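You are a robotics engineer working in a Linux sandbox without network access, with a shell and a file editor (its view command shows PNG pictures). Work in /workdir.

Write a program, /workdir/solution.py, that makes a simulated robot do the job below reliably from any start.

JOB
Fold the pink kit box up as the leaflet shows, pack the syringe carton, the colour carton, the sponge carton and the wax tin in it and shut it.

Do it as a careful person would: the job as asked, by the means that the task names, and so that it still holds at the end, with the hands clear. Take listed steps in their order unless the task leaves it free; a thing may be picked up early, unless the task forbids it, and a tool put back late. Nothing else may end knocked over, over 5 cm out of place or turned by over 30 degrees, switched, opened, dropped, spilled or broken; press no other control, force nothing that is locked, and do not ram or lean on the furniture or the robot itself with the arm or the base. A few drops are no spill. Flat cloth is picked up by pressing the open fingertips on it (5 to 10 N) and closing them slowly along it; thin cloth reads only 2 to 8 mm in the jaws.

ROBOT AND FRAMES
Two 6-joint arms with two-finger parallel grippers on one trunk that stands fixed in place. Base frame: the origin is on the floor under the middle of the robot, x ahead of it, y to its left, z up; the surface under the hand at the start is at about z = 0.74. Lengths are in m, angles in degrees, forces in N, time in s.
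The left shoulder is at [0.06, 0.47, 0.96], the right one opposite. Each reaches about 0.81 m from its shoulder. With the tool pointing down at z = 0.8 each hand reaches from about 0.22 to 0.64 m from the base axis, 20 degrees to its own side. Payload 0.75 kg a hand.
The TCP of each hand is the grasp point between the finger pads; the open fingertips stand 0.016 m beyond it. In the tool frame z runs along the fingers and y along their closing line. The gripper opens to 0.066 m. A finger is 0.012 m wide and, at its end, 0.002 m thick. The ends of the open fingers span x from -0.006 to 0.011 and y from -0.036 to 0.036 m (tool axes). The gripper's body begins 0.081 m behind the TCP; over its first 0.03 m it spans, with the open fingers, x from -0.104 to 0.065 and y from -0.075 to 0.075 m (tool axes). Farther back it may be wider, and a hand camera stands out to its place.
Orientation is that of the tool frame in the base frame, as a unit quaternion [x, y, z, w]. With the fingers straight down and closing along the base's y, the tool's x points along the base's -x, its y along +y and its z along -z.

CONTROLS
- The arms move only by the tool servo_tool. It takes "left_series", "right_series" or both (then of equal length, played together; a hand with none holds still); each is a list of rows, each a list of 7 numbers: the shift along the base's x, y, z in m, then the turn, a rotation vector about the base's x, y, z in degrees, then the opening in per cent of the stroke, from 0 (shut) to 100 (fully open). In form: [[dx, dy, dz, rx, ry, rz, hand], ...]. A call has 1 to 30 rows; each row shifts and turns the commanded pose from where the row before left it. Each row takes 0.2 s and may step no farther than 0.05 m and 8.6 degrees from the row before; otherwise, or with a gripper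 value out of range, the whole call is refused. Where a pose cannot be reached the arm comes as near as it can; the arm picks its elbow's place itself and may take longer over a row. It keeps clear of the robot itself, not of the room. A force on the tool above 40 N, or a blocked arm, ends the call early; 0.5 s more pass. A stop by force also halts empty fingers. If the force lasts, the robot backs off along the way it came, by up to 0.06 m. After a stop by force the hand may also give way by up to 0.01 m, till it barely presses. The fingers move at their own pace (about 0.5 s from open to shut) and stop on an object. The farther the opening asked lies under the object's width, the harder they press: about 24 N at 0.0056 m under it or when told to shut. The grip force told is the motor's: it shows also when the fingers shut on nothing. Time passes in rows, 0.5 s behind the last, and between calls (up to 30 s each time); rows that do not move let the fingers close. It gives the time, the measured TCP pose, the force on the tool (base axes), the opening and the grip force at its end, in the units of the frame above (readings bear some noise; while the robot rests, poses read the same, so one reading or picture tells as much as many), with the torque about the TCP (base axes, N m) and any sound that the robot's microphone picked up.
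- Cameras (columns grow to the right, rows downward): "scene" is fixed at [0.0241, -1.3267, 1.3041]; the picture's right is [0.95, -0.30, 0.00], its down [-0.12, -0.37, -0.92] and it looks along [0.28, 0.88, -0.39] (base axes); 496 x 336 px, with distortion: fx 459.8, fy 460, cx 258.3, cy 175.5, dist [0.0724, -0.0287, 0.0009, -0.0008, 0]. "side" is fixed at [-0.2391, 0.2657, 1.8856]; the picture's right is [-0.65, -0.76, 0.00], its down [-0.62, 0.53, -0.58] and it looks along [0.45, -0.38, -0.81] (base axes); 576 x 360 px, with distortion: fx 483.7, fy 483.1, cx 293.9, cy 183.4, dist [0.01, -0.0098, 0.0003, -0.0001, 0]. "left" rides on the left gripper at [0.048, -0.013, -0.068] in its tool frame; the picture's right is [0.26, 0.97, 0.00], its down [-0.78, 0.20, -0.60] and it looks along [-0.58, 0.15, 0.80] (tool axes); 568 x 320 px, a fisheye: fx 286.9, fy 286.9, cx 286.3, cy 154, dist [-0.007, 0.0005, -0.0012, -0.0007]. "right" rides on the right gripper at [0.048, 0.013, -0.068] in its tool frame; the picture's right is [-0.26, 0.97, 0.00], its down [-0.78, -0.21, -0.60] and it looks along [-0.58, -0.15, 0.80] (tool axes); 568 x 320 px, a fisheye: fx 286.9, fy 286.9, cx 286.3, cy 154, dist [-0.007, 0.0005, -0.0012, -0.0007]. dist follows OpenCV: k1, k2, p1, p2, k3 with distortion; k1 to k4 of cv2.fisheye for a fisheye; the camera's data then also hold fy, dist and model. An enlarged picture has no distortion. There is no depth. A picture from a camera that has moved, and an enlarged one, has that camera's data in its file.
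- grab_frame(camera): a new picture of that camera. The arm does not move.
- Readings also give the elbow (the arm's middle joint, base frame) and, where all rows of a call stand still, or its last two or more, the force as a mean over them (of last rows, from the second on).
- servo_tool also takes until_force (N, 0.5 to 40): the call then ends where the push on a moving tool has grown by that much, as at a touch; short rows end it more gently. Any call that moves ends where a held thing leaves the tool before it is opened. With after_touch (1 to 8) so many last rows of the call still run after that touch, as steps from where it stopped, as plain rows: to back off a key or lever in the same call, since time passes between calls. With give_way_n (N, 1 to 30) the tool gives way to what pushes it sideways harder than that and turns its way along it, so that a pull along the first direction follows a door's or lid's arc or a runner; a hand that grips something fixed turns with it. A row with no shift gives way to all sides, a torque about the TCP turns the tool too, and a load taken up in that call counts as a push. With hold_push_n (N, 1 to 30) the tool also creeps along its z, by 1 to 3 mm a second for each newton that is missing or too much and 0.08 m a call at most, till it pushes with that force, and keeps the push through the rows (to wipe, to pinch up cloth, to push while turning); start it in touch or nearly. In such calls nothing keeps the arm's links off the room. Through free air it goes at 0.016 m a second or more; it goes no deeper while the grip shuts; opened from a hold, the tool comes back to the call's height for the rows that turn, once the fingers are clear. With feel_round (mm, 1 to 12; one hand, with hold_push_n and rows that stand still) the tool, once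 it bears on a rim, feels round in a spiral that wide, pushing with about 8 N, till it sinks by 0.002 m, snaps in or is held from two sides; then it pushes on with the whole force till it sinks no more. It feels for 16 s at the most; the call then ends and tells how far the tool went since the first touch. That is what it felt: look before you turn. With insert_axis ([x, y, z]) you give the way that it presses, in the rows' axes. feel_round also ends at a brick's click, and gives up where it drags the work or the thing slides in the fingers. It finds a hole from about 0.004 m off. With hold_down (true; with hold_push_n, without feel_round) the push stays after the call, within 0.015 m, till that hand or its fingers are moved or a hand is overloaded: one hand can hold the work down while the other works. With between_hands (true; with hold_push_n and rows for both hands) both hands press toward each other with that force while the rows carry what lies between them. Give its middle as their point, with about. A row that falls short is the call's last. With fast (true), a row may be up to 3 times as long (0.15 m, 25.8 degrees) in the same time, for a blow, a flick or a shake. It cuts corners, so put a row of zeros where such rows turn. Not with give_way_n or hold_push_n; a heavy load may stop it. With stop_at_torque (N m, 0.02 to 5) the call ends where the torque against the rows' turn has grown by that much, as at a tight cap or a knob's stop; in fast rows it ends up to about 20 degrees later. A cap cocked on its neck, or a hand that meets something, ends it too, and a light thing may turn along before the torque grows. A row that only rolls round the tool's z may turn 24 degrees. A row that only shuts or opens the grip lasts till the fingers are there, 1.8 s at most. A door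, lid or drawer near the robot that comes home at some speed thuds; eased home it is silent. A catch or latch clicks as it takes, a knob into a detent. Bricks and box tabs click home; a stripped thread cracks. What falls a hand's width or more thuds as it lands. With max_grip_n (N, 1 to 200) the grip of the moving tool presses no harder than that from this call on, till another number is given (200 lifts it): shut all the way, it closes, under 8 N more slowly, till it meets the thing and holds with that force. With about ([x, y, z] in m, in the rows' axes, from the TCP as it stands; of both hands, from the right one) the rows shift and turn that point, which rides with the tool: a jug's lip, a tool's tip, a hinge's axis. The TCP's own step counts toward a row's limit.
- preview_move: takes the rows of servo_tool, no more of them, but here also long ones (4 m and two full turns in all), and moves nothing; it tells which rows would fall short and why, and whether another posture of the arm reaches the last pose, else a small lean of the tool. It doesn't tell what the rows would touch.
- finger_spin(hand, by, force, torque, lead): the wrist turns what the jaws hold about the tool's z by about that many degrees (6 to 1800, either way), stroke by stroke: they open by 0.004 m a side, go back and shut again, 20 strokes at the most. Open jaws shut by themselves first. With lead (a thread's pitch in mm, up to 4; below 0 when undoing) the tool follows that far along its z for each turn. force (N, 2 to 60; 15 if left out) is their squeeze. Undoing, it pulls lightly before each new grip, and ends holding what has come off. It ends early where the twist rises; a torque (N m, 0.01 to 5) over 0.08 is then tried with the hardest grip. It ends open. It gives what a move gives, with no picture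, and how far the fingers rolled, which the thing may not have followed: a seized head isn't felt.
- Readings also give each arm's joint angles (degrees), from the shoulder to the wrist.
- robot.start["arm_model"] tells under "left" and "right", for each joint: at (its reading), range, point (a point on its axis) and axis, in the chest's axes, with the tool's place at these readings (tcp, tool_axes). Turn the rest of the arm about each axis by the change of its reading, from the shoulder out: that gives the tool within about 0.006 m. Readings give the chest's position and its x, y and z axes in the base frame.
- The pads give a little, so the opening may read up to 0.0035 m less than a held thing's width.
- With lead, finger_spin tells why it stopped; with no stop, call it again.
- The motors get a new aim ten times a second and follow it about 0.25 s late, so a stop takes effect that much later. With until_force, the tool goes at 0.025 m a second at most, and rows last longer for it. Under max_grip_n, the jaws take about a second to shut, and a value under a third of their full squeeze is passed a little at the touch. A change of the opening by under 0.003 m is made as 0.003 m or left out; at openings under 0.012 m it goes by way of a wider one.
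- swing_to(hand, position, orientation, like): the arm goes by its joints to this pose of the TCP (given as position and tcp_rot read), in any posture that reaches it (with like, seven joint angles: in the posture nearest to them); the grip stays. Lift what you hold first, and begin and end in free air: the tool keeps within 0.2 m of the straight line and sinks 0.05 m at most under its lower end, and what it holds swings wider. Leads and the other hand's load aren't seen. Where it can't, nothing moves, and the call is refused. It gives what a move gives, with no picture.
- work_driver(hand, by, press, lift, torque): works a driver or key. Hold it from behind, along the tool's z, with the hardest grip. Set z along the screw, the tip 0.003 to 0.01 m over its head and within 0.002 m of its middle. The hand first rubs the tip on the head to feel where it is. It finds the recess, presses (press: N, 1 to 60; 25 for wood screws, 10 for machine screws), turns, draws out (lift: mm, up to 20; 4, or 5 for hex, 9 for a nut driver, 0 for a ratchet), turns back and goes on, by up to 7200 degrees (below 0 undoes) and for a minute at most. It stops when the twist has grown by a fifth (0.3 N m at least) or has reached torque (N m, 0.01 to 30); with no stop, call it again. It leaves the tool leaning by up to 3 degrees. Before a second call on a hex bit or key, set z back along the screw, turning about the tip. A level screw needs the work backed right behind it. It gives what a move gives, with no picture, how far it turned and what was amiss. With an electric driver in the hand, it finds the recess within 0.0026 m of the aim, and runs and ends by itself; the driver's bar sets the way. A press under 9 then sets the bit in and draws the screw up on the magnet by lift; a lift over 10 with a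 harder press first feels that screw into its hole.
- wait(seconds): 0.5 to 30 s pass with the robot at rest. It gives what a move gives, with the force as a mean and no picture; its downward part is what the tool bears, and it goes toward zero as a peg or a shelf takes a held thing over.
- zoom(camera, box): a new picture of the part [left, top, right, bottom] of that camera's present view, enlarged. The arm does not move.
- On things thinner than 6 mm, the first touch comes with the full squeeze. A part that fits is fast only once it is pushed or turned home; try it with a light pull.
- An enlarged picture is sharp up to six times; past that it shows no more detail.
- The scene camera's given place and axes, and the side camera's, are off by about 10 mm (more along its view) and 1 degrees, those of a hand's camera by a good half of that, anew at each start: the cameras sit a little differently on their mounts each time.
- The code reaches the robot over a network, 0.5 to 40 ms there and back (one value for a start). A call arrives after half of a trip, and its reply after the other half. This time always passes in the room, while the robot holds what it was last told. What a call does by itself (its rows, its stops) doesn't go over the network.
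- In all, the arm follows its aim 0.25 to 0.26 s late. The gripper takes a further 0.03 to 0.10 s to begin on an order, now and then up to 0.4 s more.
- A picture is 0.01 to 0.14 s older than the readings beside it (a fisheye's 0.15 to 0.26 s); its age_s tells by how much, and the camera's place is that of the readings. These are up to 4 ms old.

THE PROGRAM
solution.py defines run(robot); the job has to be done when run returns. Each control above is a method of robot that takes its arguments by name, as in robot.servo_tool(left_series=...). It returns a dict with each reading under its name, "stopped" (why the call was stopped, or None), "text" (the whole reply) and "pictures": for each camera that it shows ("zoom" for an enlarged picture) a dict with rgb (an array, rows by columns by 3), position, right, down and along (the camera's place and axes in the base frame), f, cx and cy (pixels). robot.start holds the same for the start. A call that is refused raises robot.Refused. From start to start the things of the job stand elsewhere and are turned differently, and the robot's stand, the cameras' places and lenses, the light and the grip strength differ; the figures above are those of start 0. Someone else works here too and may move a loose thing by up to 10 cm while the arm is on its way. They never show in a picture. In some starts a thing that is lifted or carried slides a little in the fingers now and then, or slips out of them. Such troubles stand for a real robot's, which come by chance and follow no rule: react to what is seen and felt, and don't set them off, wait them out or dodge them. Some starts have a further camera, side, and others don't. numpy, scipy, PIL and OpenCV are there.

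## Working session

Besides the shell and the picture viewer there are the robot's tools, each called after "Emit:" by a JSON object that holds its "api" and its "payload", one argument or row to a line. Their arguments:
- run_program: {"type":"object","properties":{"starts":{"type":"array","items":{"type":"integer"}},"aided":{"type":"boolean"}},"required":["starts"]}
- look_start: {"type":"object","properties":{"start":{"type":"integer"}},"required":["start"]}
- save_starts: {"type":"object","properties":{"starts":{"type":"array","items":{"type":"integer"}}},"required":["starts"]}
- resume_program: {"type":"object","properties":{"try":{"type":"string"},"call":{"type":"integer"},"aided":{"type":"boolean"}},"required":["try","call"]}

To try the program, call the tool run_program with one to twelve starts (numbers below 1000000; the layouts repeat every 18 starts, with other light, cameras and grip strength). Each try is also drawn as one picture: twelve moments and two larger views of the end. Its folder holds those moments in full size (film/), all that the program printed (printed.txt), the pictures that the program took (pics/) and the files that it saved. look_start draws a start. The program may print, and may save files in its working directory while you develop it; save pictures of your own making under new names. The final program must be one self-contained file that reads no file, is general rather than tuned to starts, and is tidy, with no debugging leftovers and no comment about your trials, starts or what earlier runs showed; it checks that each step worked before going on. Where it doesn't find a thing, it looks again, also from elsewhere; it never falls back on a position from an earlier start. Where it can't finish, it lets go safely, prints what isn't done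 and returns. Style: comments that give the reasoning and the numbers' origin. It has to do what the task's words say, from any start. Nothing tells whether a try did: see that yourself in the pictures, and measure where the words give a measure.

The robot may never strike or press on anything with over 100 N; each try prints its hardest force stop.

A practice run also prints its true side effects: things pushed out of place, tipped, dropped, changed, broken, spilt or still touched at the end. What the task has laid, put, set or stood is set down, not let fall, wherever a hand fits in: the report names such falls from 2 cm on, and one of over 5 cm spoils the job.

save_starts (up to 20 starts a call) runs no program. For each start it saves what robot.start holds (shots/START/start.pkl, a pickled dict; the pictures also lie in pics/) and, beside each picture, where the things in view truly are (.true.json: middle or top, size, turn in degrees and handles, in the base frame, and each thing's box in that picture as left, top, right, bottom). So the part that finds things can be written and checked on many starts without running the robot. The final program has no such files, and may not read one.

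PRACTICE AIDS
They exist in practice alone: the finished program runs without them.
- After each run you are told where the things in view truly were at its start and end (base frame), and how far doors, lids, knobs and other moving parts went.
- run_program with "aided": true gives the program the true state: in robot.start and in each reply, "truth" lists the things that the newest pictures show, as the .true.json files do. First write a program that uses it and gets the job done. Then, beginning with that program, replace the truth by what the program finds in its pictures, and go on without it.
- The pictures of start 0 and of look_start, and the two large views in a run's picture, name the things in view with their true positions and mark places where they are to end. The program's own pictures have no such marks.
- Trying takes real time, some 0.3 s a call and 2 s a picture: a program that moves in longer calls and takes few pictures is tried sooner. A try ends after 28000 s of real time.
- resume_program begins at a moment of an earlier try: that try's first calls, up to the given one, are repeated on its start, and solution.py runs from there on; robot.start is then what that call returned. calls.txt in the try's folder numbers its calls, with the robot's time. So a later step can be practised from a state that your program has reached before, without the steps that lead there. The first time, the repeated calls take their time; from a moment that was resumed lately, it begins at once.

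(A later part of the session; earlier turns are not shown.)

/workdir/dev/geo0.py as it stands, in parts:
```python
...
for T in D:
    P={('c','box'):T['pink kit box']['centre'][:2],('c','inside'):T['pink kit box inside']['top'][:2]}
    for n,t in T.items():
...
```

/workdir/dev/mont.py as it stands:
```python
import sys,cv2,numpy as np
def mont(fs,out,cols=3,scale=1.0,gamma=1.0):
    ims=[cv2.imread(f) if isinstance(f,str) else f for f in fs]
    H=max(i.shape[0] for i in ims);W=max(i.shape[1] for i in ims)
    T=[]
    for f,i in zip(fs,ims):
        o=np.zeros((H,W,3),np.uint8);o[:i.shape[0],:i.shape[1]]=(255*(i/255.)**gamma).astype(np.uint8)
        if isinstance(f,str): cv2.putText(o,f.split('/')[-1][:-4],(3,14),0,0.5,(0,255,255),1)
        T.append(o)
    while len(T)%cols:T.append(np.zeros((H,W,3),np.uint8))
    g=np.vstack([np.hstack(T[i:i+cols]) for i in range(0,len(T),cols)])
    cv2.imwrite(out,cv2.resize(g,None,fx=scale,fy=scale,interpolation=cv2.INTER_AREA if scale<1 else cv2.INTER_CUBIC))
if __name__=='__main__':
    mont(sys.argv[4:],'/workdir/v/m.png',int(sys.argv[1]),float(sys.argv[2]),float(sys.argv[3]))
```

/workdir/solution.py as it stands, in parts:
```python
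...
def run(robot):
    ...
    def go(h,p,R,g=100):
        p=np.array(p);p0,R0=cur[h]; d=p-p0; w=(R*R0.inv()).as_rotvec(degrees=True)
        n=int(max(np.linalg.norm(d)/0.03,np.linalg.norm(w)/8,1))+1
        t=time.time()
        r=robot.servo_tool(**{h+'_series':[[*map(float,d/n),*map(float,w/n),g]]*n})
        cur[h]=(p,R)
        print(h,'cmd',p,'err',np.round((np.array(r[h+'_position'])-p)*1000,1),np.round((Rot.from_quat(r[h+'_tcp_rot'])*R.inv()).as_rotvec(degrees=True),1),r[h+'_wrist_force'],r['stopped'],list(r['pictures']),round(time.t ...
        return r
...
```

```bash
cd /workdir
cat > dev/base.py <<'E'
import numpy as np, cv2, pickle, time
from scipy.spatial.transform import Rotation as Rot
from scipy.optimize import least_squares

SIGN={'left':-1.0,'right':1.0}
def rot(axis,deg):
    a=np.radians(deg);c,s=np.cos(a),np.sin(a)
    if axis=='x':return np.array([[1,0,0],[0,c,-s],[0,s,c]])
    if axis=='y':return np.array([[c,0,s],[0,1,0],[-s,0,c]])
    return np.array([[c,-s,0],[s,c,0],[0,0,1]])
def T(R=None,p=None):
    M=np.eye(4)
    if R is not None:M[:3,:3]=R
    if p is not None:M[:3,3]=p
    return M
def inv(M):return T(M[:3,:3].T,-M[:3,:3].T@M[:3,3])
def app(M,P):return np.asarray(P)@M[:3,:3].T+M[:3,3]
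def twist(x):return T(Rot.from_rotvec(x[3:6]).as_matrix(),x[:3])
def untwist(M):return np.r_[M[:3,3],Rot.from_matrix(M[:3,:3]).as_rotvec()]
DOWN=np.diag([-1.,1,-1])
def down(yaw=0,pitch=0,roll=0):
    return rot('z',yaw)@rot('y',pitch)@rot('x',roll)@DOWN
def links(h,q):
    s=SIGN[h]
    A=T(rot('z',s*q[0]),[0.06,-s*0.47,0.96])
    B=A@T(rot('y',q[1]))
    C=B@T(rot('y',q[2]),[0.0596,0,0.3])
    D=C@T(rot('z',s*q[3]),[0,0,0.2])
    E=D@T(rot('y',q[4]),[0,0,0.1])
    F=E@T(rot('z',s*q[5]),[0,0,0.1997])
    return A,B,C,D,E,F
def fk(h,q):return links(h,q)[-1]
LIM=np.array([[-175,175],[-104,70],[2,178],[-175,175],[-105,126],[-175,175]],float)
def ik(h,M,flip=False):
    s=SIGN[h];w=M[:3,3]-0.1997*M[:3,2]-[0.06,-s*0.47,0.96]
    head=np.degrees(np.arctan2(w[1],w[0]));r=np.hypot(w[0],w[1]);d=np.linalg.norm(w)
    L1=np.hypot(0.0596,0.3);o=np.degrees(np.arctan2(0.0596,0.3))
    c=(d*d-L1*L1-0.09)/(2*L1*0.3)
    if abs(c)>1:return None
    e=np.arccos(c);a=np.arctan2(r,w[2])-np.arctan2(0.3*np.sin(e),L1+0.3*np.cos(e))
    q2=np.degrees(a)-o;q3=np.degrees(e)+o
    W=(rot('z',head)@rot('y',q2+q3)).T@M[:3,:3]
    q5=np.degrees(np.arccos(np.clip(W[2,2],-1,1)));q4=np.degrees(np.arctan2(W[1,2],W[0,2]));q6=np.degrees(np.arctan2(W[2,1],-W[2,0]))
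    if flip:q5=-q5;q4=(q4+360)%360-180;q6=(q6+360)%360-180
    return np.array([s*head,q2,q3,s*q4,q5,s*q6])
def margin(h,M):
    q=ik(h,M)
    return -99 if q is None else min((q-LIM[:,0]).min(),(LIM[:,1]-q).min())
def joints(r,h):return np.array(r[h+'_joint angles'])[[0,1,3,4,5,6]]
def pose(r,h):return T(Rot.from_quat(r[h+'_tcp_rot']).as_matrix(),r[h+'_position'])
def campose(p):
    R=np.column_stack([p['right'],p['down'],p['along']]);u,_,v=np.linalg.svd(R)
    return T(u@v,p['position'])
def project(p,X):
    """camera-frame points -> pixels"""
    X=np.asarray(X,float);z=np.maximum(X[...,2],1e-4);x,y=X[...,0]/z,X[...,1]/z
    m=p.get('model')
    if m=='fisheye':
        rr=np.hypot(X[...,0],X[...,1])+1e-12;t=np.arctan2(rr,X[...,2]);k=p['dist'];t2=t*t
        s=t*(1+t2*(k[0]+t2*(k[1]+t2*(k[2]+t2*k[3]))))/rr;x,y=X[...,0]*s,X[...,1]*s
    elif m=='radial':
        k=p['dist'];r2=np.minimum(x*x+y*y,1.0);s=1+r2*(k[0]+r2*(k[1]+r2*k[4]))
        x,y=x*s+2*k[2]*x*y+k[3]*(r2+2*x*x),y*s+k[2]*(r2+2*y*y)+2*k[3]*x*y
    return np.stack([p['f']*x+p['cx'],p.get('fy',p['f'])*y+p['cy']],-1)
def rays(p,uv):
    uv=np.asarray(uv,float);x=(uv[...,0]-p['cx'])/p['f'];y=(uv[...,1]-p['cy'])/p.get('fy',p['f'])
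    m=p.get('model')
    if m=='fisheye':
        td=np.hypot(x,y)+1e-12;t=td.copy();k=p['dist']
        for _ in range(6):t2=t*t;t=td/(1+t2*(k[0]+t2*(k[1]+t2*(k[2]+t2*k[3]))))
        return np.stack([x/td*np.sin(t),y/td*np.sin(t),np.cos(t)],-1)
    if m=='radial':
        k=p['dist'];x0,y0=x,y
        for _ in range(8):
            r2=x*x+y*y;s=1+r2*(k[0]+r2*(k[1]+r2*k[4]))
            x,y=(x0-2*k[2]*x*y-k[3]*(r2+2*x*x))/s,(y0-k[2]*(r2+2*y*y)-2*k[3]*x*y)/s
    d=np.stack([x,y,np.ones_like(x)],-1);return d/np.linalg.norm(d,axis=-1,keepdims=True)
E
cat > dev/bot0.py <<'E'
class Bot:
    def __init__(s,robot):
        s.robot=robot;s.r=robot.start;s.log=[];s.out=open('out.txt','w')
        s.cmd={h:pose(s.r,h) for h in SIGN};s.g={h:min(100,s.r[h+'_gripper_width']/0.00066) for h in SIGN};s.n=0;s.truth={}
        s.note(s.r)
    def p(s,*a):print(*a,file=s.out,flush=True)
    def note(s,r):
        for t in r.get('truth',[]):s.truth[t['name'].replace('pink kit box ','')]=t
    def rows(s,h,poses,g,step,turn=8):
        rows=[];P=s.cmd[h]
        for M in poses:
            d=M[:3,3]-P[:3,3];w=Rot.from_matrix(M[:3,:3]@P[:3,:3].T).as_rotvec(degrees=True)
            n=int(max(np.linalg.norm(d)/step,np.linalg.norm(w)/turn))+1
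            rows+=[[*map(float,d/n),*map(float,w/n),float(g)]]*n;P=M
        return rows
    def go(s,h,poses,g=None,step=0.03,tag='',**kw):
        if isinstance(poses,np.ndarray) and poses.ndim==2:poses=[poses]
        if g is not None:s.g[h]=g
        rows=s.rows(h,poses,s.g[h],step)
        for i in range(0,len(rows),30):
            r=s.robot.servo_tool(**{h+'_series':rows[i:i+30]},**kw);s.n+=1
            if r['stopped']:break
        s.r=r;s.note(r);s.cmd[h]=poses[-1];M=pose(r,h)
        e=M[:3,3]-poses[-1][:3,3];w=Rot.from_matrix(M[:3,:3]@poses[-1][:3,:3].T).as_rotvec(degrees=True)
        extra=[k+':'+str(v)[:150] for k,v in r.items() if not k.startswith(('left_','right_','chest','text','truth','pictures','stopped','time_s')) and 'joints allow' not in k]
        s.p(s.n,tag,h[0],'at',np.round(M[:3,3]*1000,1),'err',np.round(e*1000,1),np.round(w,1),'F',r[h+'_wrist_force'],'w',r[h+'_gripper_width'],r['stopped'] or '',*extra)
        if r['stopped'] or np.linalg.norm(e)>0.02:s.cmd[h]=M
        s.log.append(('move',h,poses[-1],{k:v for k,v in r.items() if k not in('pictures','text')}))
        return r
    def snap(s,cam,box=None):
        q=s.robot.grab_frame(camera=cam) if box is None else s.robot.zoom(camera=cam,box=[float(b) for b in box])
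        s.n+=1;s.note(q);p=list(q['pictures'].values())[0]
        s.log.append(('pic',cam,p,{k:v for k,v in s.r.items() if k not in('pictures','text')},q.get('truth')))
        return p
    def look(s,cam,centre,rad):
        p=s.robot.start['pictures'].get(cam) or s.fixed[cam];X=app(inv(campose(p)),centre);c=project(p,X);k=rad/np.linalg.norm(X)*p['f'];a=p['rgb'].shape[1]/p['rgb'].shape[0]
        return s.snap(cam,[max(0,c[0]-k*a),max(0,c[1]-k),min(p['rgb'].shape[1],c[0]+k*a),min(p['rgb'].shape[0],c[1]+k)])
    def angles(s):return ' '.join('%s=%.0f'%(''.join(w[0] for w in n.split()),t['now']) for n,t in sorted(s.truth.items()) if 'now' in t and abs(t['now'])>0.5)+' box '+str(s.truth['pink kit box']['centre'])+str(s.truth['pink kit box']['yaw'])
    def save(s):pickle.dump(s.log,open('log.pkl','wb'))
def run(robot):
    b=Bot(robot)
    try:main(b)
    finally:b.save()
E
cat > dev/mk.sh <<'E'
#!/bin/bash
cd /workdir/dev; cat "$@" > ../solution.py
E
chmod +x dev/mk.sh
python3 - <<'E'
import sys;sys.path.insert(0,'/workdir/dev')
from base import *
for s in range(0,18,4):
    d=pickle.load(open(f'/workdir/shots/{s}/start.pkl','rb'))
    for h in SIGN:
        q=np.array(d['arm_model'][h]['at'])[[0,1,3,4,5,6]]
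        print(np.round(untwist(inv(pose(d,h))@fk(h,q))*1000,1),np.round(ik(h,pose(d,h))-q,1),np.round(untwist(inv(pose(d,h))@campose(d['pictures'][h])),4))
E
cat > dev/e1.py <<'E'
def main(b):
    c=np.array([0.3125,-0.0793,0.743])
    b.go('left',T(down(),[0.35,0.35,1.0]))
    def shots(h):
        b.snap(h)
    for p in ([0.40,-0.18,1.0],[0.36,-0.10,0.93],[0.35,-0.28,0.93]):
        b.go('right',T(down(0,30),p))
        b.snap('right')
        for x in (60,200,340):
            for y in (5,130):
                b.snap('right',[x,y,x+160,y+160])
    for yaw,pitch,roll,p in [(0,0,0,[0.30,-0.1,0.85]),(0,0,0,[0.30,-0.2,0.85]),(30,0,0,[0.30,-0.15,0.85]),(60,0,0,[0.30,-0.15,0.85]),(90,0,0,[0.30,-0.15,0.85]),(90,-30,0,[0.32,-0.15,0.85]),(90,20,0,[0.32,-0.15,0.85]),(130,10,0,[0.32,-0.15,0.85]),(180,0,0,[0.32,-0.15,0.85]),(90,0,30,[0.32,-0.15,0.85]),(0,0,30,[0.32,-0.1,0.85]),(0,20,-20,[0.32,-0.2,0.85]),(-45,10,0,[0.32,-0.2,0.85]),(0,0,0,[0.30,-0.1,0.85])]:
        b.go('right',T(down(yaw,pitch,roll),p));b.snap('right')
    b.go('right',T(down(0),[0.35,-0.1,0.85]),g=100);b.look('scene',[0.35,-0.1,0.92],0.11)
    b.go('right',T(down(90),[0.35,-0.1,0.85]),g=100);b.look('scene',[0.35,-0.1,0.92],0.11);b.look('scene',[0.35,-0.1,0.87],0.055)
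    b.go('right',T(down(90),[0.35,-0.1,0.85]),g=0);b.look('scene',[0.35,-0.1,0.92],0.11);b.look('scene',[0.35,-0.1,0.87],0.055)
    b.go('right',T(down(0),[0.35,-0.1,0.85]),g=0);b.look('scene',[0.35,-0.1,0.87],0.055)
    b.go('right',T(down(),[0.35,-0.4,1.0]),g=100)
    for yaw,pitch,roll,p in [(0,0,0,[0.30,0.05,0.88]),(-45,0,0,[0.30,0.0,0.88]),(-90,0,0,[0.30,0.0,0.88]),(-90,-30,0,[0.30,-0.05,0.85]),(-60,-30,0,[0.30,-0.1,0.85]),(0,0,-30,[0.30,-0.1,0.85]),(0,20,-30,[0.30,-0.05,0.85]),(-130,-10,0,[0.33,0.0,0.85]),(-90,20,0,[0.30,0.05,0.9])]:
        b.go('left',T(down(yaw,pitch,roll),p));b.snap('left')
E
dev/mk.sh base.py bot0.py e1.py
```

```text
[ 0.   0.1  0.1 -0.1  0.8  0. ] [ 0.  0. -0. -0. -0.  0.] [ 0.0472 -0.0132 -0.068  -0.5433 -0.4197  1.2641]
[ 0.1  0.2 -0.2  0.1  1.2 -0.8] [-0.  -0.   0.1 -0.  -0.1  0. ] [ 0.0477  0.0127 -0.0683 -0.4472 -0.5839  1.7597]
[ 0.1 -0.   0.2 -1.3  0.9  0.3] [-0.  -0.1  0.   0.  -0.1 -0. ] [ 0.0465 -0.0125 -0.068  -0.544  -0.4179  1.2638]
[ 0.1 -0.   0.1  0.4 -0.1 -0.9] [-0. -0. -0.  0.  0.  0.] [ 0.0475  0.0123 -0.0681 -0.4476 -0.5841  1.7582]
[-0.  -0.1  0.  -1.   1.1  0.6] [-0.  -0.1  0.1  0.  -0.1  0. ] [ 0.0467 -0.0136 -0.0681 -0.5438 -0.4184  1.2644]
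[ 0.  -0.1  0.1 -0.6  1.5 -1. ] [ 0.  -0.  -0.  -0.1  0.   0.1] [ 0.0476  0.0124 -0.0682 -0.4479 -0.5824  1.7591]
[-0.   0.  -0.2  0.5  1.   1. ] [ 0.  -0.   0.  -0.1 -0.   0.1] [ 0.0477 -0.0119 -0.0681 -0.5445 -0.4188  1.2637]
[-0.2  0.  -0.2  0.5  0.3  0. ] [ 0.  -0.   0.1  0.  -0.1  0. ] [ 0.0472  0.0126 -0.0683 -0.4498 -0.5833  1.7597]
[ 0.1 -0.1 -0.   0.2  1.5 -0.4] [ 0.  -0.   0.1 -0.1 -0.1 -0. ] [ 0.0468 -0.0126 -0.0681 -0.5432 -0.4185  1.2635]
[-0.1  0.  -0.2  0.1  0.8 -0.7] [ 0.  -0.   0.1 -0.  -0.1  0. ] [ 0.0493  0.013  -0.0668 -0.4482 -0.5834  1.7591]
```

Emit:
{"api": "run_program", "payload": {
  "starts": [8],
  "aided": true
}}

```text
start 8: the program ran to its end; ended at 64 s after 82 calls; force stops 0; side effects: none; picture: runs/004_start8/film.png
truly, at the start (base frame, m): pink kit box middle [0.312, -0.079, 0.741], turned -167.0 degrees; syringe carton middle [0.494, 0.092, 0.749], turned 169.0 degrees; pink kit box inside top [0.313, -0.081, 0.743], turned -167.0 degrees; colour carton middle [0.486, 0.23, 0.749], turned 84.0 degrees; sponge carton middle [0.389, 0.241, 0.749], turned 122.0 degrees; wax tin middle [0.3, 0.296, 0.749], turned -89.0 degrees; pink kit box front wall middle [0.289, 0.018, 0.741], turned to -0.0 degrees (shut 90.0, open 0.0); pink kit box right side middle [0.2, -0.106, 0.741], turned to 0.0 degrees (shut 90.0, open 0.0); pink kit box wall top middle [0.283, 0.044, 0.741], turned to -0.0 degrees (shut 90.0, open 0.0); pink kit box right front ear middle [0.177, -0.006, 0.741], turned to -0.0 degrees (shut 90.0, open 0.0); pink kit box back wall middle [0.336, -0.177, 0.741], turned to -0.0 degrees (shut 90.0, open 0.0); pink kit box inner wall middle [0.277, 0.07, 0.741], turned to 0.0 degrees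 (shut 90.0, open 0.0); pink kit box left side middle [0.425, -0.053, 0.741], turned to 0.0 degrees (shut 90.0, open 0.0); pink kit box right back ear middle [0.224, -0.203, 0.741], turned to 0.0 degrees (shut 90.0, open 0.0); pink kit box left front ear middle [0.401, 0.047, 0.741], turned to -0.0 degrees (shut 90.0, open 0.0); pink kit box left back ear middle [0.447, -0.15, 0.741], turned to 0.0 degrees (shut 90.0, open 0.0)
truly, at the end (base frame, m): pink kit box middle [0.312, -0.079, 0.741], turned -167.0 degrees; syringe carton middle [0.494, 0.092, 0.749], turned 169.0 degrees; pink kit box inside top [0.313, -0.081, 0.743], turned -167.0 degrees; colour carton middle [0.486, 0.23, 0.749], turned 84.0 degrees; sponge carton middle [0.389, 0.241, 0.749], turned 122.0 degrees; wax tin middle [0.3, 0.296, 0.749], turned -89.0 degrees; pink kit box wall top middle [0.283, 0.044, 0.741], turned to -0.0 degrees (shut 90.0, open 0.0); pink kit box inner wall middle [0.277, 0.07, 0.741], turned to 0.0 degrees (shut 90.0, open 0.0); pink kit box front wall middle [0.289, 0.018, 0.741], turned to -0.0 degrees (shut 90.0, open 0.0); pink kit box left front ear middle [0.401, 0.047, 0.741], turned to -0.0 degrees (shut 90.0, open 0.0); pink kit box right front ear middle [0.177, -0.006, 0.741], turned to -0.0 degrees (shut 90.0, open 0.0); pink kit box left side middle [0.425, -0.053, 0.741], turned to 0.0 degrees (shut 90.0, open 0.0); pink kit box right side middle [0.2, -0.106, 0.741], turned to 0.0 degrees (shut 90.0, open 0.0); pink kit box lid flap middle [0.378, -0.357, 0.741], turned to 0.0 degrees (shut 90.0, open 0.0); pink kit box back wall middle [0.336, -0.177, 0.741], turned to -0.0 degrees (shut 90.0, open 0.0); pink kit box lid middle [0.357, -0.269,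 0.741], turned to 0.0 degrees (shut 90.0, open 0.0)
truly, parts that move: pink kit box front wall turns from 90 (shut) to 0 (open) degrees: -0 at the start, -0 to -0 on the way, -0 at the end; pink kit box right side turns from 90 (shut) to 0 (open) degrees: 0 at the start, 0 to 0 on the way, 0 at the end; pink kit box wall top turns from 90 (shut) to 0 (open) degrees: -0 at the start, -0 to -0 on the way, -0 at the end; pink kit box right front ear turns from 90 (shut) to 0 (open) degrees: -0 at the start, -0 to -0 on the way, -0 at the end; pink kit box back wall turns from 90 (shut) to 0 (open) degrees: -0 at the start, -0 to -0 on the way, -0 at the end; pink kit box inner wall turns from 90 (shut) to 0 (open) degrees: 0 at the start, 0 to 0 on the way, 0 at the end; pink kit box left side turns from 90 (shut) to 0 (open) degrees: 0 at the start, 0 to 0 on the way, 0 at the end; pink kit box right back ear turns from 90 (shut) to 0 (open) degrees: 0 at the start, 0 to 0 on the way, 0 at the end
```

```bash
cd /workdir; cut -c1-150 runs/004_start8/out.txt | sed -n '1,12p;24,40p'; python3 - <<'E'
import sys;sys.path.insert(0,'/workdir/dev')
from base import *;from mont import mont
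L=pickle.load(open('runs/004_start8/log.pkl','rb'))
P=[l[2]['rgb'][...,::-1] for l in L if l[0]=='pic' and l[1]=='scene']
mont(P,'v/m.png',3,1.2,0.55)
E
```

```text
1  l at [350.7 348.1 999.8] err [ 0.7 -1.9 -0.2] [0.1 0.3 0. ] F [2.3, -0.1, -0.2] w 0.066 
2  r at [ 400.2 -178.7 1000.9] err [0.2 1.3 0.9] [-0.1  0.  -0.9] F [-3.8, -2.2, -0.7] w 0.066 
10  r at [361.3 -99.7 934.8] err [1.3 0.3 4.8] [ 0.6 -0.2 -0.4] F [-0.4, 0.4, 1.0] w 0.066 
18  r at [ 350.5 -276.9  929.7] err [ 0.5  3.1 -0.3] [ 0.3  0.9 -0.9] F [2.0, 0.7, -0.8] w 0.066 
26  r at [ 296.9 -104.   852.7] err [-3.1 -4.   2.7] [0.2 0.3 0.3] F [-0.9, -2.3, 0.2] w 0.066 
28  r at [ 299.5 -199.3  850.9] err [-0.5  0.7  0.9] [0.1 0.3 0.1] F [1.4, 2.0, -0.1] w 0.066 
30  r at [ 299.5 -154.2  853.9] err [-0.5 -4.2  3.9] [ 0.5  0.7 -0.9] F [-1.8, -2.0, 0.2] w 0.066 
32  r at [ 298.6 -153.   853.8] err [-1.4 -3.   3.8] [ 0.3  1.4 -0.7] F [-0.2, -1.9, 0.7] w 0.066 
34  r at [ 298.3 -152.3  853.9] err [-1.7 -2.3  3.9] [-0.3  2.1 -0.5] F [-1.1, -2.2, 0.1] w 0.066 
36  r at [ 318.8 -149.7  849.2] err [-1.2  0.3 -0.8] [-0.6  2.2  1.3] F [1.2, 0.7, -0.7] w 0.066 
38  r at [ 319.5 -152.   853.8] err [-0.5 -2.   3.8] [ 0.4  2.2 -0.4] F [-0.8, -3.1, -0.3] w 0.066 
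40  r at [ 318.5 -149.6  847. ] err [-1.5  0.4 -3. ] [-1.9  2.3 -0.2] F [1.1, 0.9, -0.4] w 0.066 
65  l at [298.7  54.9 878.2] err [-1.3  4.9 -1.8] [ 0.3 -0.1 -0.1] F [-0.3, 2.7, 0.8] w 0.066 
67  l at [301.9   5.  877.3] err [ 1.9  5.  -2.7] [0.2 0.3 0.5] F [-1.3, 3.3, -0.1] w 0.066 
69  l at [299.5   3.8 876.6] err [-0.5  3.8 -3.4] [0.3 1.1 0.6] F [-0.3, 3.2, 0.2] w 0.066 
71  l at [296.6 -45.9 835.6] err [ -3.4   4.1 -14.4] [ 1.4  1.5 -0.8] F [0.9, -2.2, -1.3] w 0.066 
73  l at [298.8 -93.6 844.4] err [-1.2  6.4 -5.6] [ 0.4  0.9 -0.3] F [-0.4, 3.0, 1.6] w 0.066 
75  l at [298.1 -98.7 846.9] err [-1.9  1.3 -3.1] [ 0.3 -0.4 -0.1] F [0.2, -0.6, 0.9] w 0.066 
77  l at [298.8 -46.9 833.7] err [ -1.2   3.1 -16.3] [ 1.8 -0.2  0.6] F [1.6, -2.4, -1.4] w 0.066 
79  l at [331.5   5.7 836. ] err [  1.5   5.7 -14. ] [1.9 2.3 0.6] F [1.9, -3.3, -1.1] w 0.066 
81  l at [301.2  53.5 897.4] err [ 1.2  3.5 -2.6] [0.1 1.5 0.1] F [-1.3, 3.0, -0.3] w 0.066 
```

View /workdir/v/m.png

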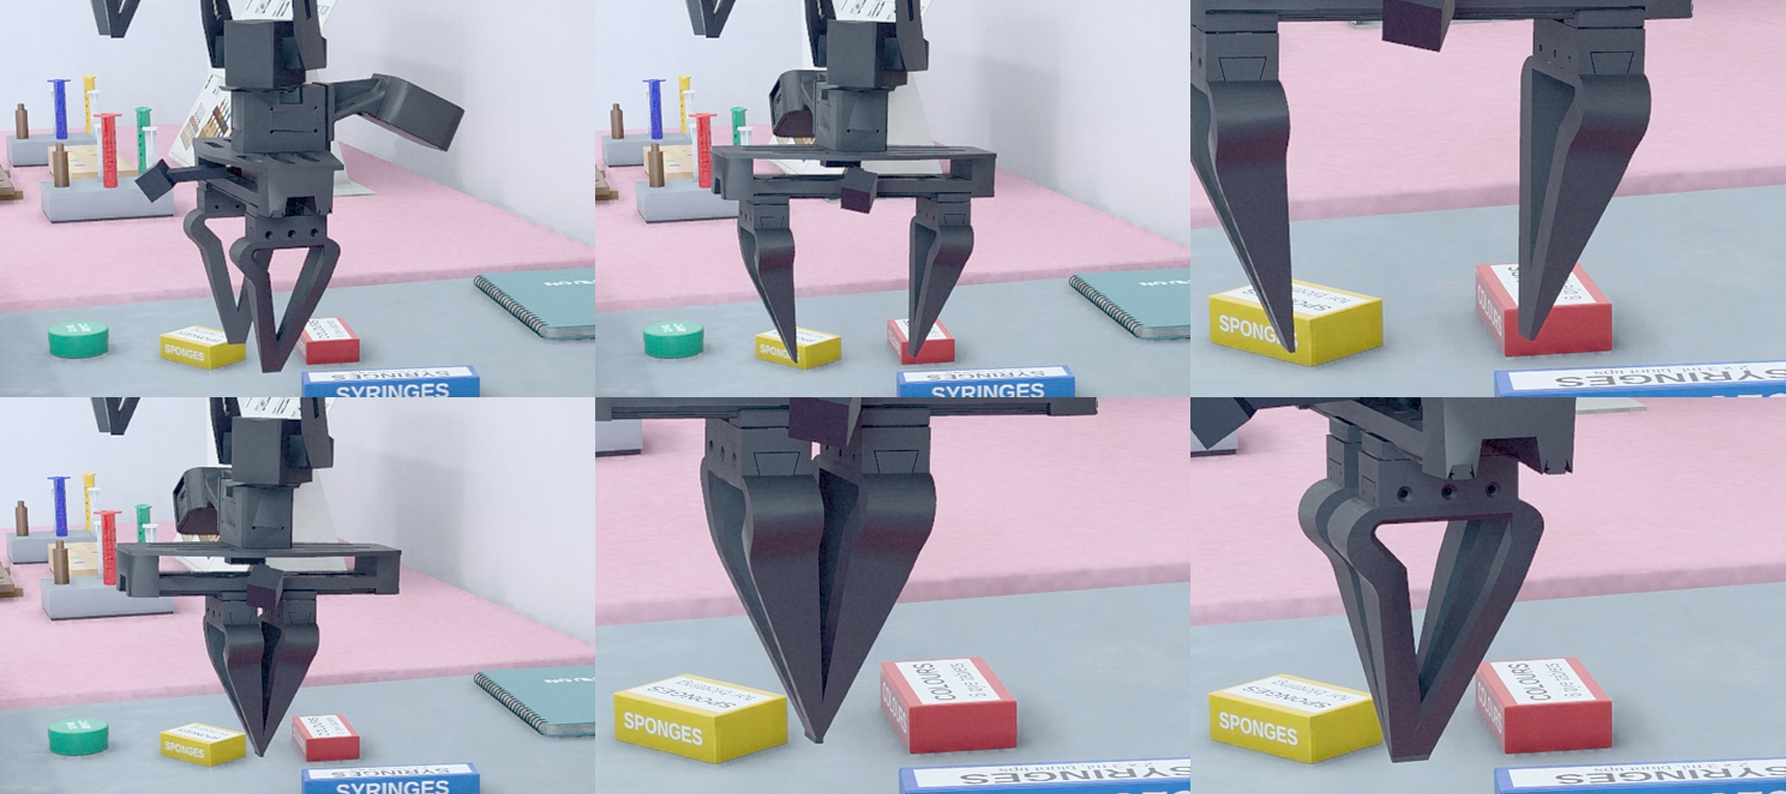

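```bash
cd /workdir; cat > dev/t1.py <<'E'
import sys;sys.path.insert(0,'/workdir/dev')
from base import *;from mont import mont
L=pickle.load(open('runs/004_start8/log.pkl','rb'))
tp=np.load('dev/truepose.npy')[8];B=T(rot('z',np.degrees(tp[2])),[tp[0],tp[1],0.74])
P=[l[2] for l in L if l[0]=='pic' and l[1]=='right']
def rect(ps,C,res=0.0005):
    v,u=np.meshgrid(np.arange(0.20,-0.33,-res),np.arange(0.16,-0.16,-res))
    X=app(inv(C),np.stack([u,v,np.full_like(u,0.003)],-1))
    out=np.zeros(u.shape+(3,),np.uint8)
    for p in ps:
        uv=project(p,X).astype(np.float32);H,W=p['rgb'].shape[:2]
        m=(uv[...,0]>0)&(uv[...,0]<W-1)&(uv[...,1]>0)&(uv[...,1]<H-1)
        out[m]=cv2.remap(p['rgb'],uv[...,0],uv[...,1],cv2.INTER_LINEAR)[m]
    return out[...,::-1]
if __name__=='__main__':
    mont([rect(P[7*i:7*i+7],inv(B)@campose(P[7*i])) for i in range(2)],'v/m.png',1,1.3,1)
E
python3 dev/t1.py
```

```text
(no output)
```

View /workdir/v/m.png

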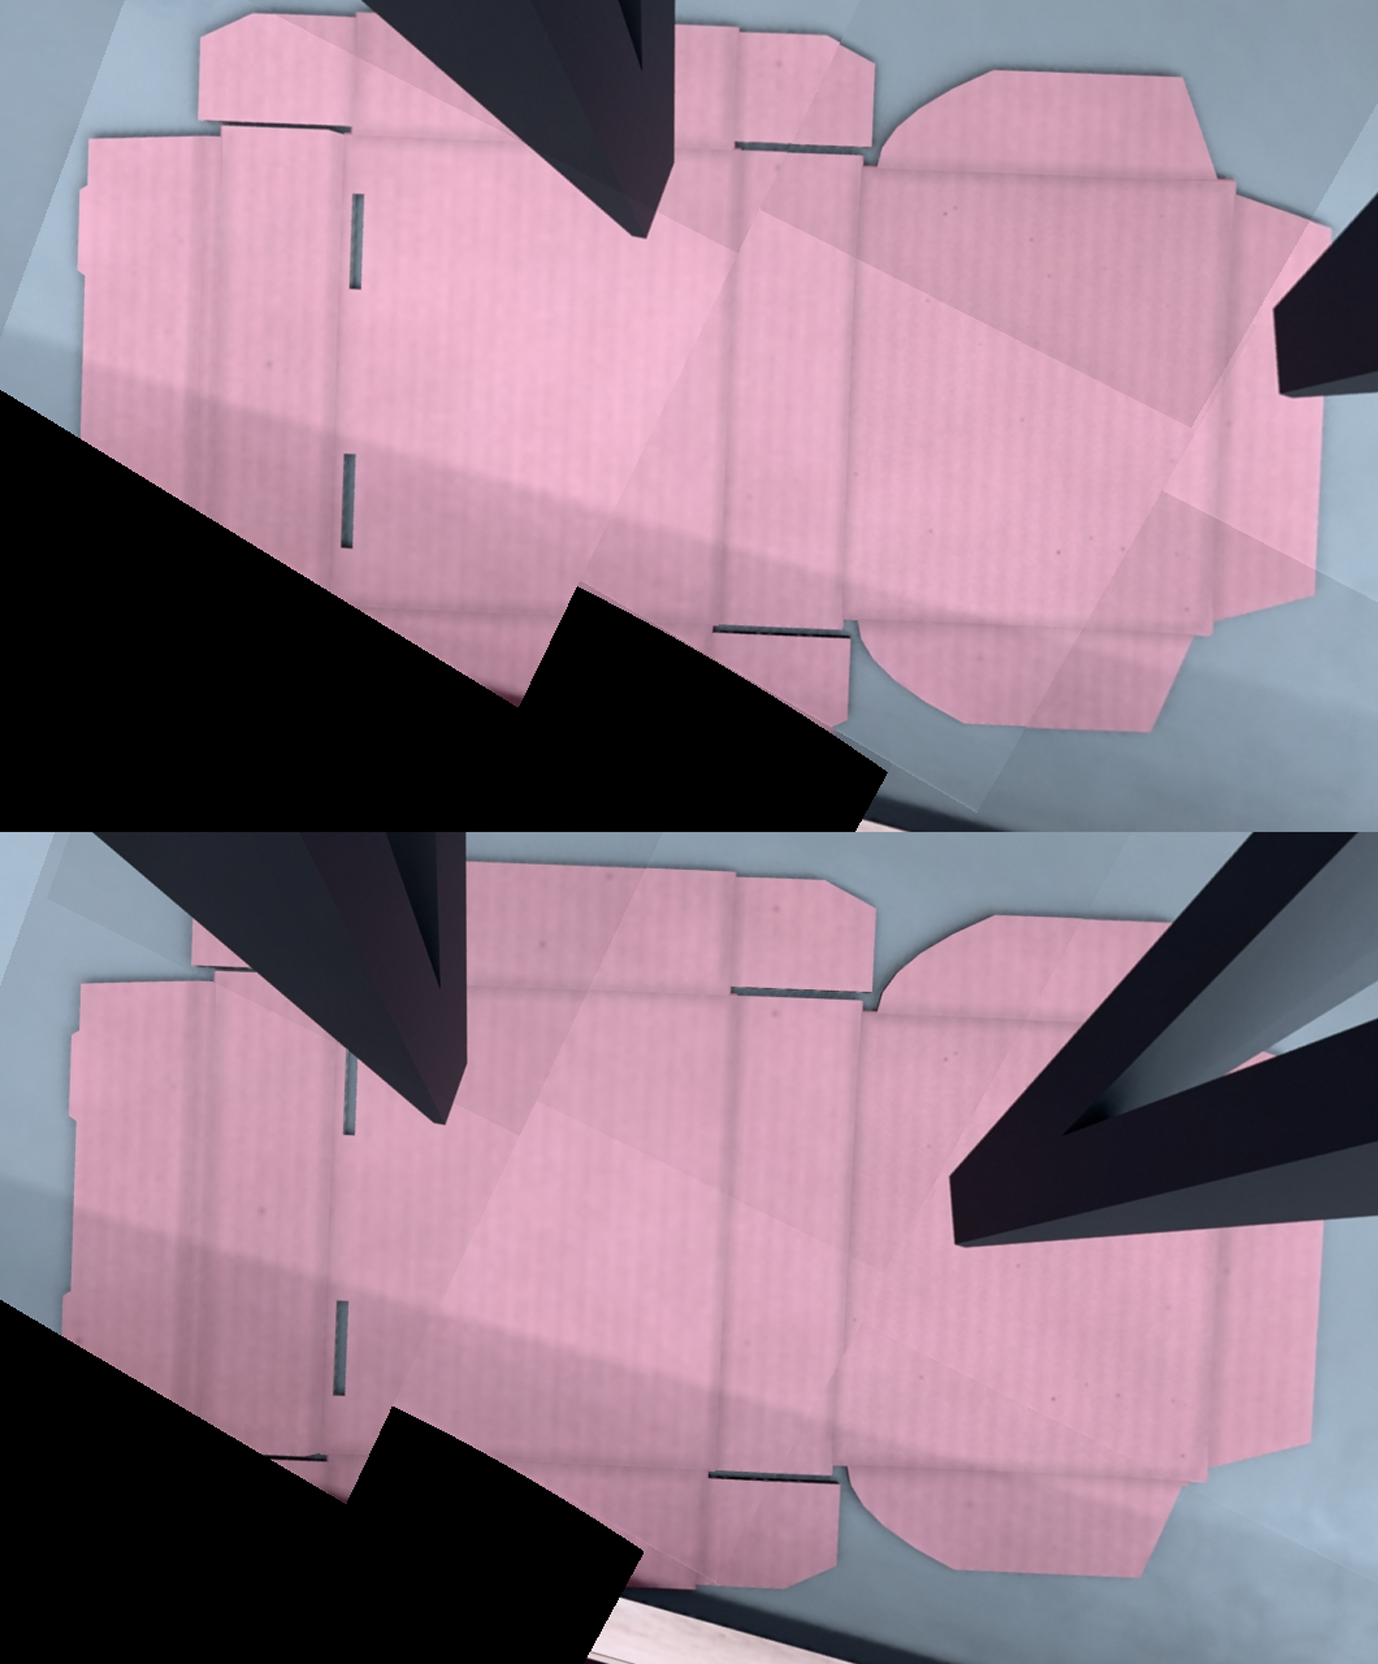

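```bash
cd /workdir; cat > dev/t2.py <<'E'
import sys;sys.path.insert(0,'/workdir/dev')
from base import *;from mont import mont
from scipy.ndimage import map_coordinates
L=pickle.load(open('runs/004_start8/log.pkl','rb'))
tp=np.load('dev/truepose.npy')[8];B=T(rot('z',np.degrees(tp[2])),[tp[0],tp[1],0.74])
H=cv2.findHomography(np.array([(350,134),(737,150),(714,626),(863,156),(843,629),(1236,181),(1212,636)],float),np.array([(91.6,73.3),(91.6,-73.3),(-91.6,-73.3),(91.6,-123.6),(-91.6,-123.6),(87,-266.9),(-87,-266.9)]))[0]
pts=[(78,270),(79,187),(88,185),(89,139),(221,136),(222,126),(330,130),(199,119),(201,37),(253,13),(357,16),(739,27),(739,32),(827,36),(875,63),(872,147),(736,142),(863,156),(863,166),(877,167),(883,147),(897,126),(935,97),(994,70),(1183,77),(1217,179),(1236,181),(1235,195),(1331,228),(353,194),(363,194),(361,289),(350,289),(1315,596),(1151,732),(964,723)]
print(np.round(cv2.perspectiveTransform(np.array([pts],float),H)[0],1).tolist())
E
python3 dev/t2.py
```

```text
[[35.5, 176.4], [67.1, 176.9], [68.0, 173.4], [85.5, 173.5], [88.7, 123.1], [92.5, 122.8], [92.7, 81.5], [94.8, 131.7], [125.8, 131.8], [135.7, 112.2], [136.2, 72.6], [138.1, -73.4], [136.2, -73.5], [136.1, -107.2], [126.6, -126.0], [94.8, -126.3], [94.5, -74.1], [91.2, -123.0], [87.4, -123.2], [87.3, -128.6], [95.0, -130.5], [103.1, -135.5], [114.7, -149.6], [125.9, -171.7], [126.2, -244.2], [88.1, -259.3], [87.6, -266.7], [82.3, -266.6], [71.2, -304.2], [68.8, 71.9], [68.9, 68.1], [32.7, 67.7], [32.5, 71.9], [-70.6, -306.1], [-126.2, -245.2], [-125.6, -172.2]]
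```

```bash
cd /workdir; cat > dev/t3.py <<'E'
import sys;sys.path.insert(0,'/workdir/dev')
from base import *;from mont import mont
from scipy.ndimage import map_coordinates
np.set_printoptions(suppress=True,linewidth=200)
L=pickle.load(open('runs/004_start8/log.pkl','rb'))
tp=np.load('dev/truepose.npy')[8];B=T(rot('z',np.degrees(tp[2])),[tp[0],tp[1],0.74])
V=np.array([(0,173.5),(34,173.5),(35.5,176.8),(67,176.8),(68.3,173.5),(85.5,173.5),(88.7,123.7),(92.7,123.7),(92.7,81.5),(94.8,73.3),(94.8,131.7),(126,131.7),(136.2,112.2),(136.2,73.3),(138.2,73.3),(138.2,-73.3),(136.2,-73.3),(136.2,-107.2),(126.6,-126.2),(94.8,-126.2),(94.8,-73.3),(91.5,-73.3),(91.5,-123.6),(87.3,-123.6),(87.3,-128.6),(95,-130.5),(103.1,-135.5),(114.7,-149.6),(126,-172),(126,-244.7),(87.5,-259.3),(87.5,-266.9),(82.3,-266.9),(71,-305),(0,-305),(32.6,71.9),(32.6,68),(68.8,68),(68.8,71.9)])
E=[(i,i+1) for i in range(34) if i not in(8,)]+[(35,36),(36,37),(37,38),(38,35)]
def segs(V):
    S=np.array([[V[a],V[b]] for a,b in E])/1000
    return np.concatenate([S,(S*[-1,1])[:,::-1]])
def pink(p):
    if 'pk' not in p:
        a=p['rgb'].astype(np.float32);p['pk']=cv2.GaussianBlur(a[...,0]-a[...,1],(0,0),0.8);p['br']=cv2.GaussianBlur(a.max(2),(0,0),0.8)
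    return p['pk']
def samples(V,ds=0.003):
    I=[];t=[]
    for i,s in enumerate(segs(V)):
        n=int(np.linalg.norm(s[1]-s[0])/ds)
        I+=[i]*n;t+=list((np.arange(n)+0.5)/n)
    return np.array(I),np.array(t)
I,tt=samples(V)
def pts(V):
    S=segs(V);P=S[I,0]+(S[I,1]-S[I,0])*tt[:,None];d=S[I,1]-S[I,0];d/=np.linalg.norm(d,axis=1)[:,None]
    return np.c_[P,np.full(len(P),0.003)],np.c_[-d[:,1],d[:,0],np.zeros(len(P))]
def match(p,C,V,rng):
    P,N=pts(V);Ci=inv(C);a=project(p,app(Ci,P));Tn=np.c_[N[:,1],-N[:,0],N[:,2]];t=project(p,app(Ci,P+Tn*1e-3))-a;o=project(p,app(Ci,P+N*1e-3))-a
    n=np.c_[-t[:,1],t[:,0]];n/=np.linalg.norm(n,axis=1)[:,None]+1e-9;n*=np.sign((n*o).sum(1))[:,None]
    k=np.arange(-rng-3,rng+3.1,0.5);Q=a[:,None]+n[:,None]*k[None,:,None];Hh,W=p['rgb'].shape[:2]
    ok=(Q[...,0].min(1)>0)&(Q[...,0].max(1)<W-1)&(Q[...,1].min(1)>0)&(Q[...,1].max(1)<Hh-1)&(app(Ci,P)[:,2]>0.02)
    pr=map_coordinates(pink(p),[Q[...,1],Q[...,0]],order=1);br=map_coordinates(p['br'],[Q[...,1],Q[...,0]],order=1)
    g=pr[:,:-4]-pr[:,4:];g=g*np.exp(-0.5*(k[2:-2]/rng)**2);j=g[:,4:-4].argmax(1)+4;r=np.arange(len(j))
    y0,y1,y2=g[r,j-1],g[r,j],g[r,j+1];off=k[j+2]+0.25*np.clip((y0-y2)/np.minimum(y0-2*y1+y2,-1e-6),-2,2)
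    ok&=(y1>10)&(br[r,np.minimum(j+14,len(k)-1)]>60)
    return np.where(ok)[0],(a+n*off[:,None])[ok],n[ok]
def res(p,C,P,m):
    i,q,n=m;return ((project(p,app(inv(C),P[i]))-q)*n).sum(1)
groups=[];last=None
for l in L:
    if l[0]=='move':last=None
    elif l[1] in SIGN:
        if last is None:last=dict(h=l[1],ps=[],r=l[3]);groups.append(last)
        last['ps'].append(l[2])
for G in groups:
    G['C0']=inv(B)@campose(G['ps'][0]);C=G['C0'];P,_=pts(V)
    for rng in(25,15,10,6,3,3):
        p=G['ps'][0];m=match(p,C,V,rng)
        if len(m[0])<20:break
        x=least_squares(lambda x:np.r_[res(p,C@twist(x),P,m),untwist(inv(G['C0'])@C@twist(x))*[30,30,30,10,10,10]],np.zeros(6),loss='cauchy',f_scale=rng/5).x;C=C@twist(x)
    G['C']=C
for it in range(4):
    Gs=groups[:3];M=[[match(p,G['C'],V,[10,6,4,4][it]) for p in G['ps'][1:]] for G in Gs];V0=V.copy()
    def f(x):
        Vn=V0+x[18:].reshape(-1,2);Vn[[0,34],0]=0;P,_=pts(Vn)
        return np.concatenate([res(p,G['C']@twist(x[6*i:6*i+6]),P,m) for i,G in enumerate(Gs) for p,m in zip(G['ps'][1:],M[i])]+[x[18:]*1.0,[30*(Vn[22,1]+123.6),30*(Vn[23,1]+123.6),30*(Vn[32,1]+266.9),30*(Vn[7,1]-123.7),30*(Vn[6,1]-123.7),30*(Vn[21,0]-91.6),30*(Vn[22,0]-91.6)]])
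    s=least_squares(f,np.zeros(18+V.size),loss='soft_l1',f_scale=0.5,x_scale=np.r_[np.full(18,1e-3),np.ones(V.size)]);V=V0+s.x[18:].reshape(-1,2)
    for i,G in enumerate(Gs):G['C']=G['C']@twist(s.x[6*i:6*i+6])
    print(np.median(abs(s.fun)))
print(np.round(V,1).tolist())
ims=[]
for G in groups:
    C=G['C'];P,_=pts(V);p=G['ps'][0]
    for rng in(6,3,3):
        m=match(p,C,V,rng)
        s=least_squares(lambda x:np.r_[res(p,C@twist(x),P,m),untwist(inv(G['C0'])@C@twist(x))*[10,10,10,3,3,3]],np.zeros(6),loss='cauchy',f_scale=0.4);C=C@twist(s.x)
    G['C']=C;h=G['h'];Mr=pose(G['r'],h);HE=inv(Mr)@campose(p);Mt=B@C@inv(HE)
    print(h[0],len(m[0]),round(np.median(abs(s.fun)),2),joints(G['r'],h),np.round((Mt[:3,3]-Mr[:3,3])*1000,1),np.round(Rot.from_matrix(Mt[:3,:3]@Mr[:3,:3].T).as_rotvec(degrees=True),1),np.round(np.degrees(untwist(inv(Mr)@Mt)[3:]),1))
    im=p['rgb'][...,::-1].copy()
    for a in project(p,app(inv(C),P)):
        if abs(a).max()<1000:cv2.circle(im,(int(round(a[0])),int(round(a[1]))),0,(0,255,0),-1)
    ims.append(im);G['n']=len(m[0])
mont(ims,'v/m.png',5,0.6)
pickle.dump((groups,B),open('dev/groups.pkl','wb'))
E
python3 dev/t3.py
```

```text
0.2745790785609392
0.32166057776170104
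0.3059660979746609
0.3014872807919222
[[-0.0, 174.6], [33.0, 174.5], [34.5, 177.5], [65.9, 177.2], [67.3, 174.2], [85.4, 174.1], [88.7, 123.7], [92.3, 123.7], [93.1, 81.5], [94.8, 73.3], [94.0, 132.2], [126.2, 132.5], [136.3, 112.5], [136.3, 73.3], [137.5, 73.3], [138.4, -73.3], [136.5, -73.3], [136.7, -106.3], [126.7, -126.6], [94.8, -126.5], [94.6, -73.1], [91.6, -73.6], [91.6, -123.6], [87.9, -123.6], [87.9, -128.8], [95.0, -130.4], [103.9, -136.3], [114.9, -149.8], [126.4, -171.3], [126.4, -243.8], [88.1, -258.9], [88.2, -265.6], [82.3, -266.9], [70.9, -304.4], [0.0, -304.3], [32.0, 72.2], [32.0, 67.6], [68.5, 67.7], [68.5, 72.2]]
r 427 0.16 [ 33.4  36.7  51.6  18.2 116.   38.8] [-5.1  6.  -2.2] [-0.4  0.9  2.1] [ 1.4  0.9 -1.6]
r 410 0.18 [ 42.6  42.4  54.1  21.  105.1  44.3] [-1.4 -1.5  1.8] [-0.2  0.9  2.2] [ 1.3  0.9 -1.8]
r 320 0.12 [25.9 20.6 92.8 13.7 94.6 24.3] [-6.5 10.2  1. ] [0.5 1.  2.5] [ 0.9  1.  -2.4]
r 373 0.18 [56.9 24.7 96.4  0.5 58.9 56.2] [-2.1 -2.6 -3.9] [-1.1  1.3  2.1] [ 1.1  1.3 -2.1]
r 242 0.2 [ 48.4  13.5 115.2   0.4  51.5  48.1] [-2.8  8.3 -6.3] [-1.1  0.7  2.5] [ 1.2  0.7 -2.5]
r 297 0.13 [ 52.4  18.4 106.6   1.1  55.1  22.6] [-5.6 -2.1 -6.4] [-1.   0.7  1.6] [ 0.5  1.1 -1.6]
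r 250 0.1 [ 52.4  18.8 106.1   1.5  55.8  -7.9] [-4.6 -3.3 -5.3] [-1.1  1.4  1.5] [-0.7  1.7 -1.4]
r 290 0.1 [ 52.4  19.3 105.2   1.7  57.1 -38.1] [-4.1 -7.2 -4.8] [-1.4  1.4  2.5] [-1.3  1.5 -2.5]
r 269 0.11 [ 39.8  15.  119.7  43.6  35.7 -84.9] [-8.2 -1.1 -8.2] [-1.8  0.5  4.6] [-2.7  2.  -3.7]
r 224 0.1 [ 55.3  31.1  87.7  -9.4  79.  -31.5] [-3.7 -8.2 -1.8] [-0.8  1.7  1.9] [-0.9  0.9 -2.3]
r 244 0.1 [ 55.4  24.6  98.6 -10.   62.8 -69.6] [ 2.3 -9.8 -2.8] [-2.5  1.2  2. ] [-2.2  1.3 -2.4]
r 204 0.07 [  51.3   22.9  100.7   -0.6   59.6 -128.1] [ 7.  -9.  -5.4] [-2.2  1.   1.6] [-2.3 -0.9 -1.6]
r 263 0.12 [ 41.4  35.6  83.6  20.1  86.4 -54.9] [-5.4 -7.1  0.8] [0.1 1.7 3.6] [-1.7  1.8 -3.2]
r 198 0.09 [ 45.6  19.3 113.5  42.4  32.3  11.9] [-6.8  8.1 -2.2] [-0.1  0.4  4.1] [ 0.1  2.4 -3.4]
r 205 0.12 [45.7 31.4 89.4  0.4 86.6 42.1] [-5.6  4.7 -2.4] [1.1 1.2 2.1] [-0.3  0.4 -2.6]
r 241 0.11 [ 41.4  16.1 111.9  11.6  53.5  78.7] [ 0.   7.4 -5. ] [-1.   1.   4.2] [ 2.1 -0.  -3.9]
r 368 0.19 [56.7 24.8 96.3  0.4 58.7 57.1] [-3.2  0.4 -6.3] [-0.8  0.5  1.6] [ 0.8  0.5 -1.6]
l 137 0.13 [60.2 30.  82.  -0.3 68.4 60.1] [1.7 6.  3.3] [-0.1  1.6 -0.9] [0.1 1.6 0.9]
l 327 0.18 [62.5 39.1 66.   0.1 75.2 18. ] [-1.   2.   1.9] [-0.4  2.7  0.1] [ 2.2  1.7 -0.1]
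l 421 0.2 [ 62.5  39.6  65.3   0.8  76.  -27. ] [-4.6  2.9  2.8] [0.1 2.5 0.2] [ 2.5  0.1 -0.2]
l 264 0.11 [ 60.   36.9  83.9  25.7  37.7 -48.1] [-5.3  6.1  5. ] [ 1.2  1.6 -1.6] [2.1 1.2 0.6]
l 305 0.12 [68.1 41.4 73.6 -5.8 36.  11.8] [-1.1  6.4  1.6] [ 0.1  2.  -1.6] [2.3 1.1 0.6]
l 228 0.1 [63.2 43.5 69.3 19.3 41.8 51.3] [4.1 0.7 4.9] [-0.6  1.  -1.6] [0.6 1.7 0.9]
l 244 0.14 [54.9 43.3 74.  38.9 54.6 40.2] [ 4.  -4.9  5.9] [-1.6 -0.5 -1.2] [1.1 0.4 1.7]
l 345 0.17 [ 55.8  44.7  64.5  11.1  71.1 -77. ] [-4.3  4.7  3.9] [-0.2  2.7 -0.4] [ 2.  -1.8  0.2]
l 289 0.18 [ 63.1  43.2  57.   -7.7  98.5 -27. ] [-3.8  1.6  0.3] [-1.1  3.2 -1.8] [ 2.3 -1.   2.8]
```

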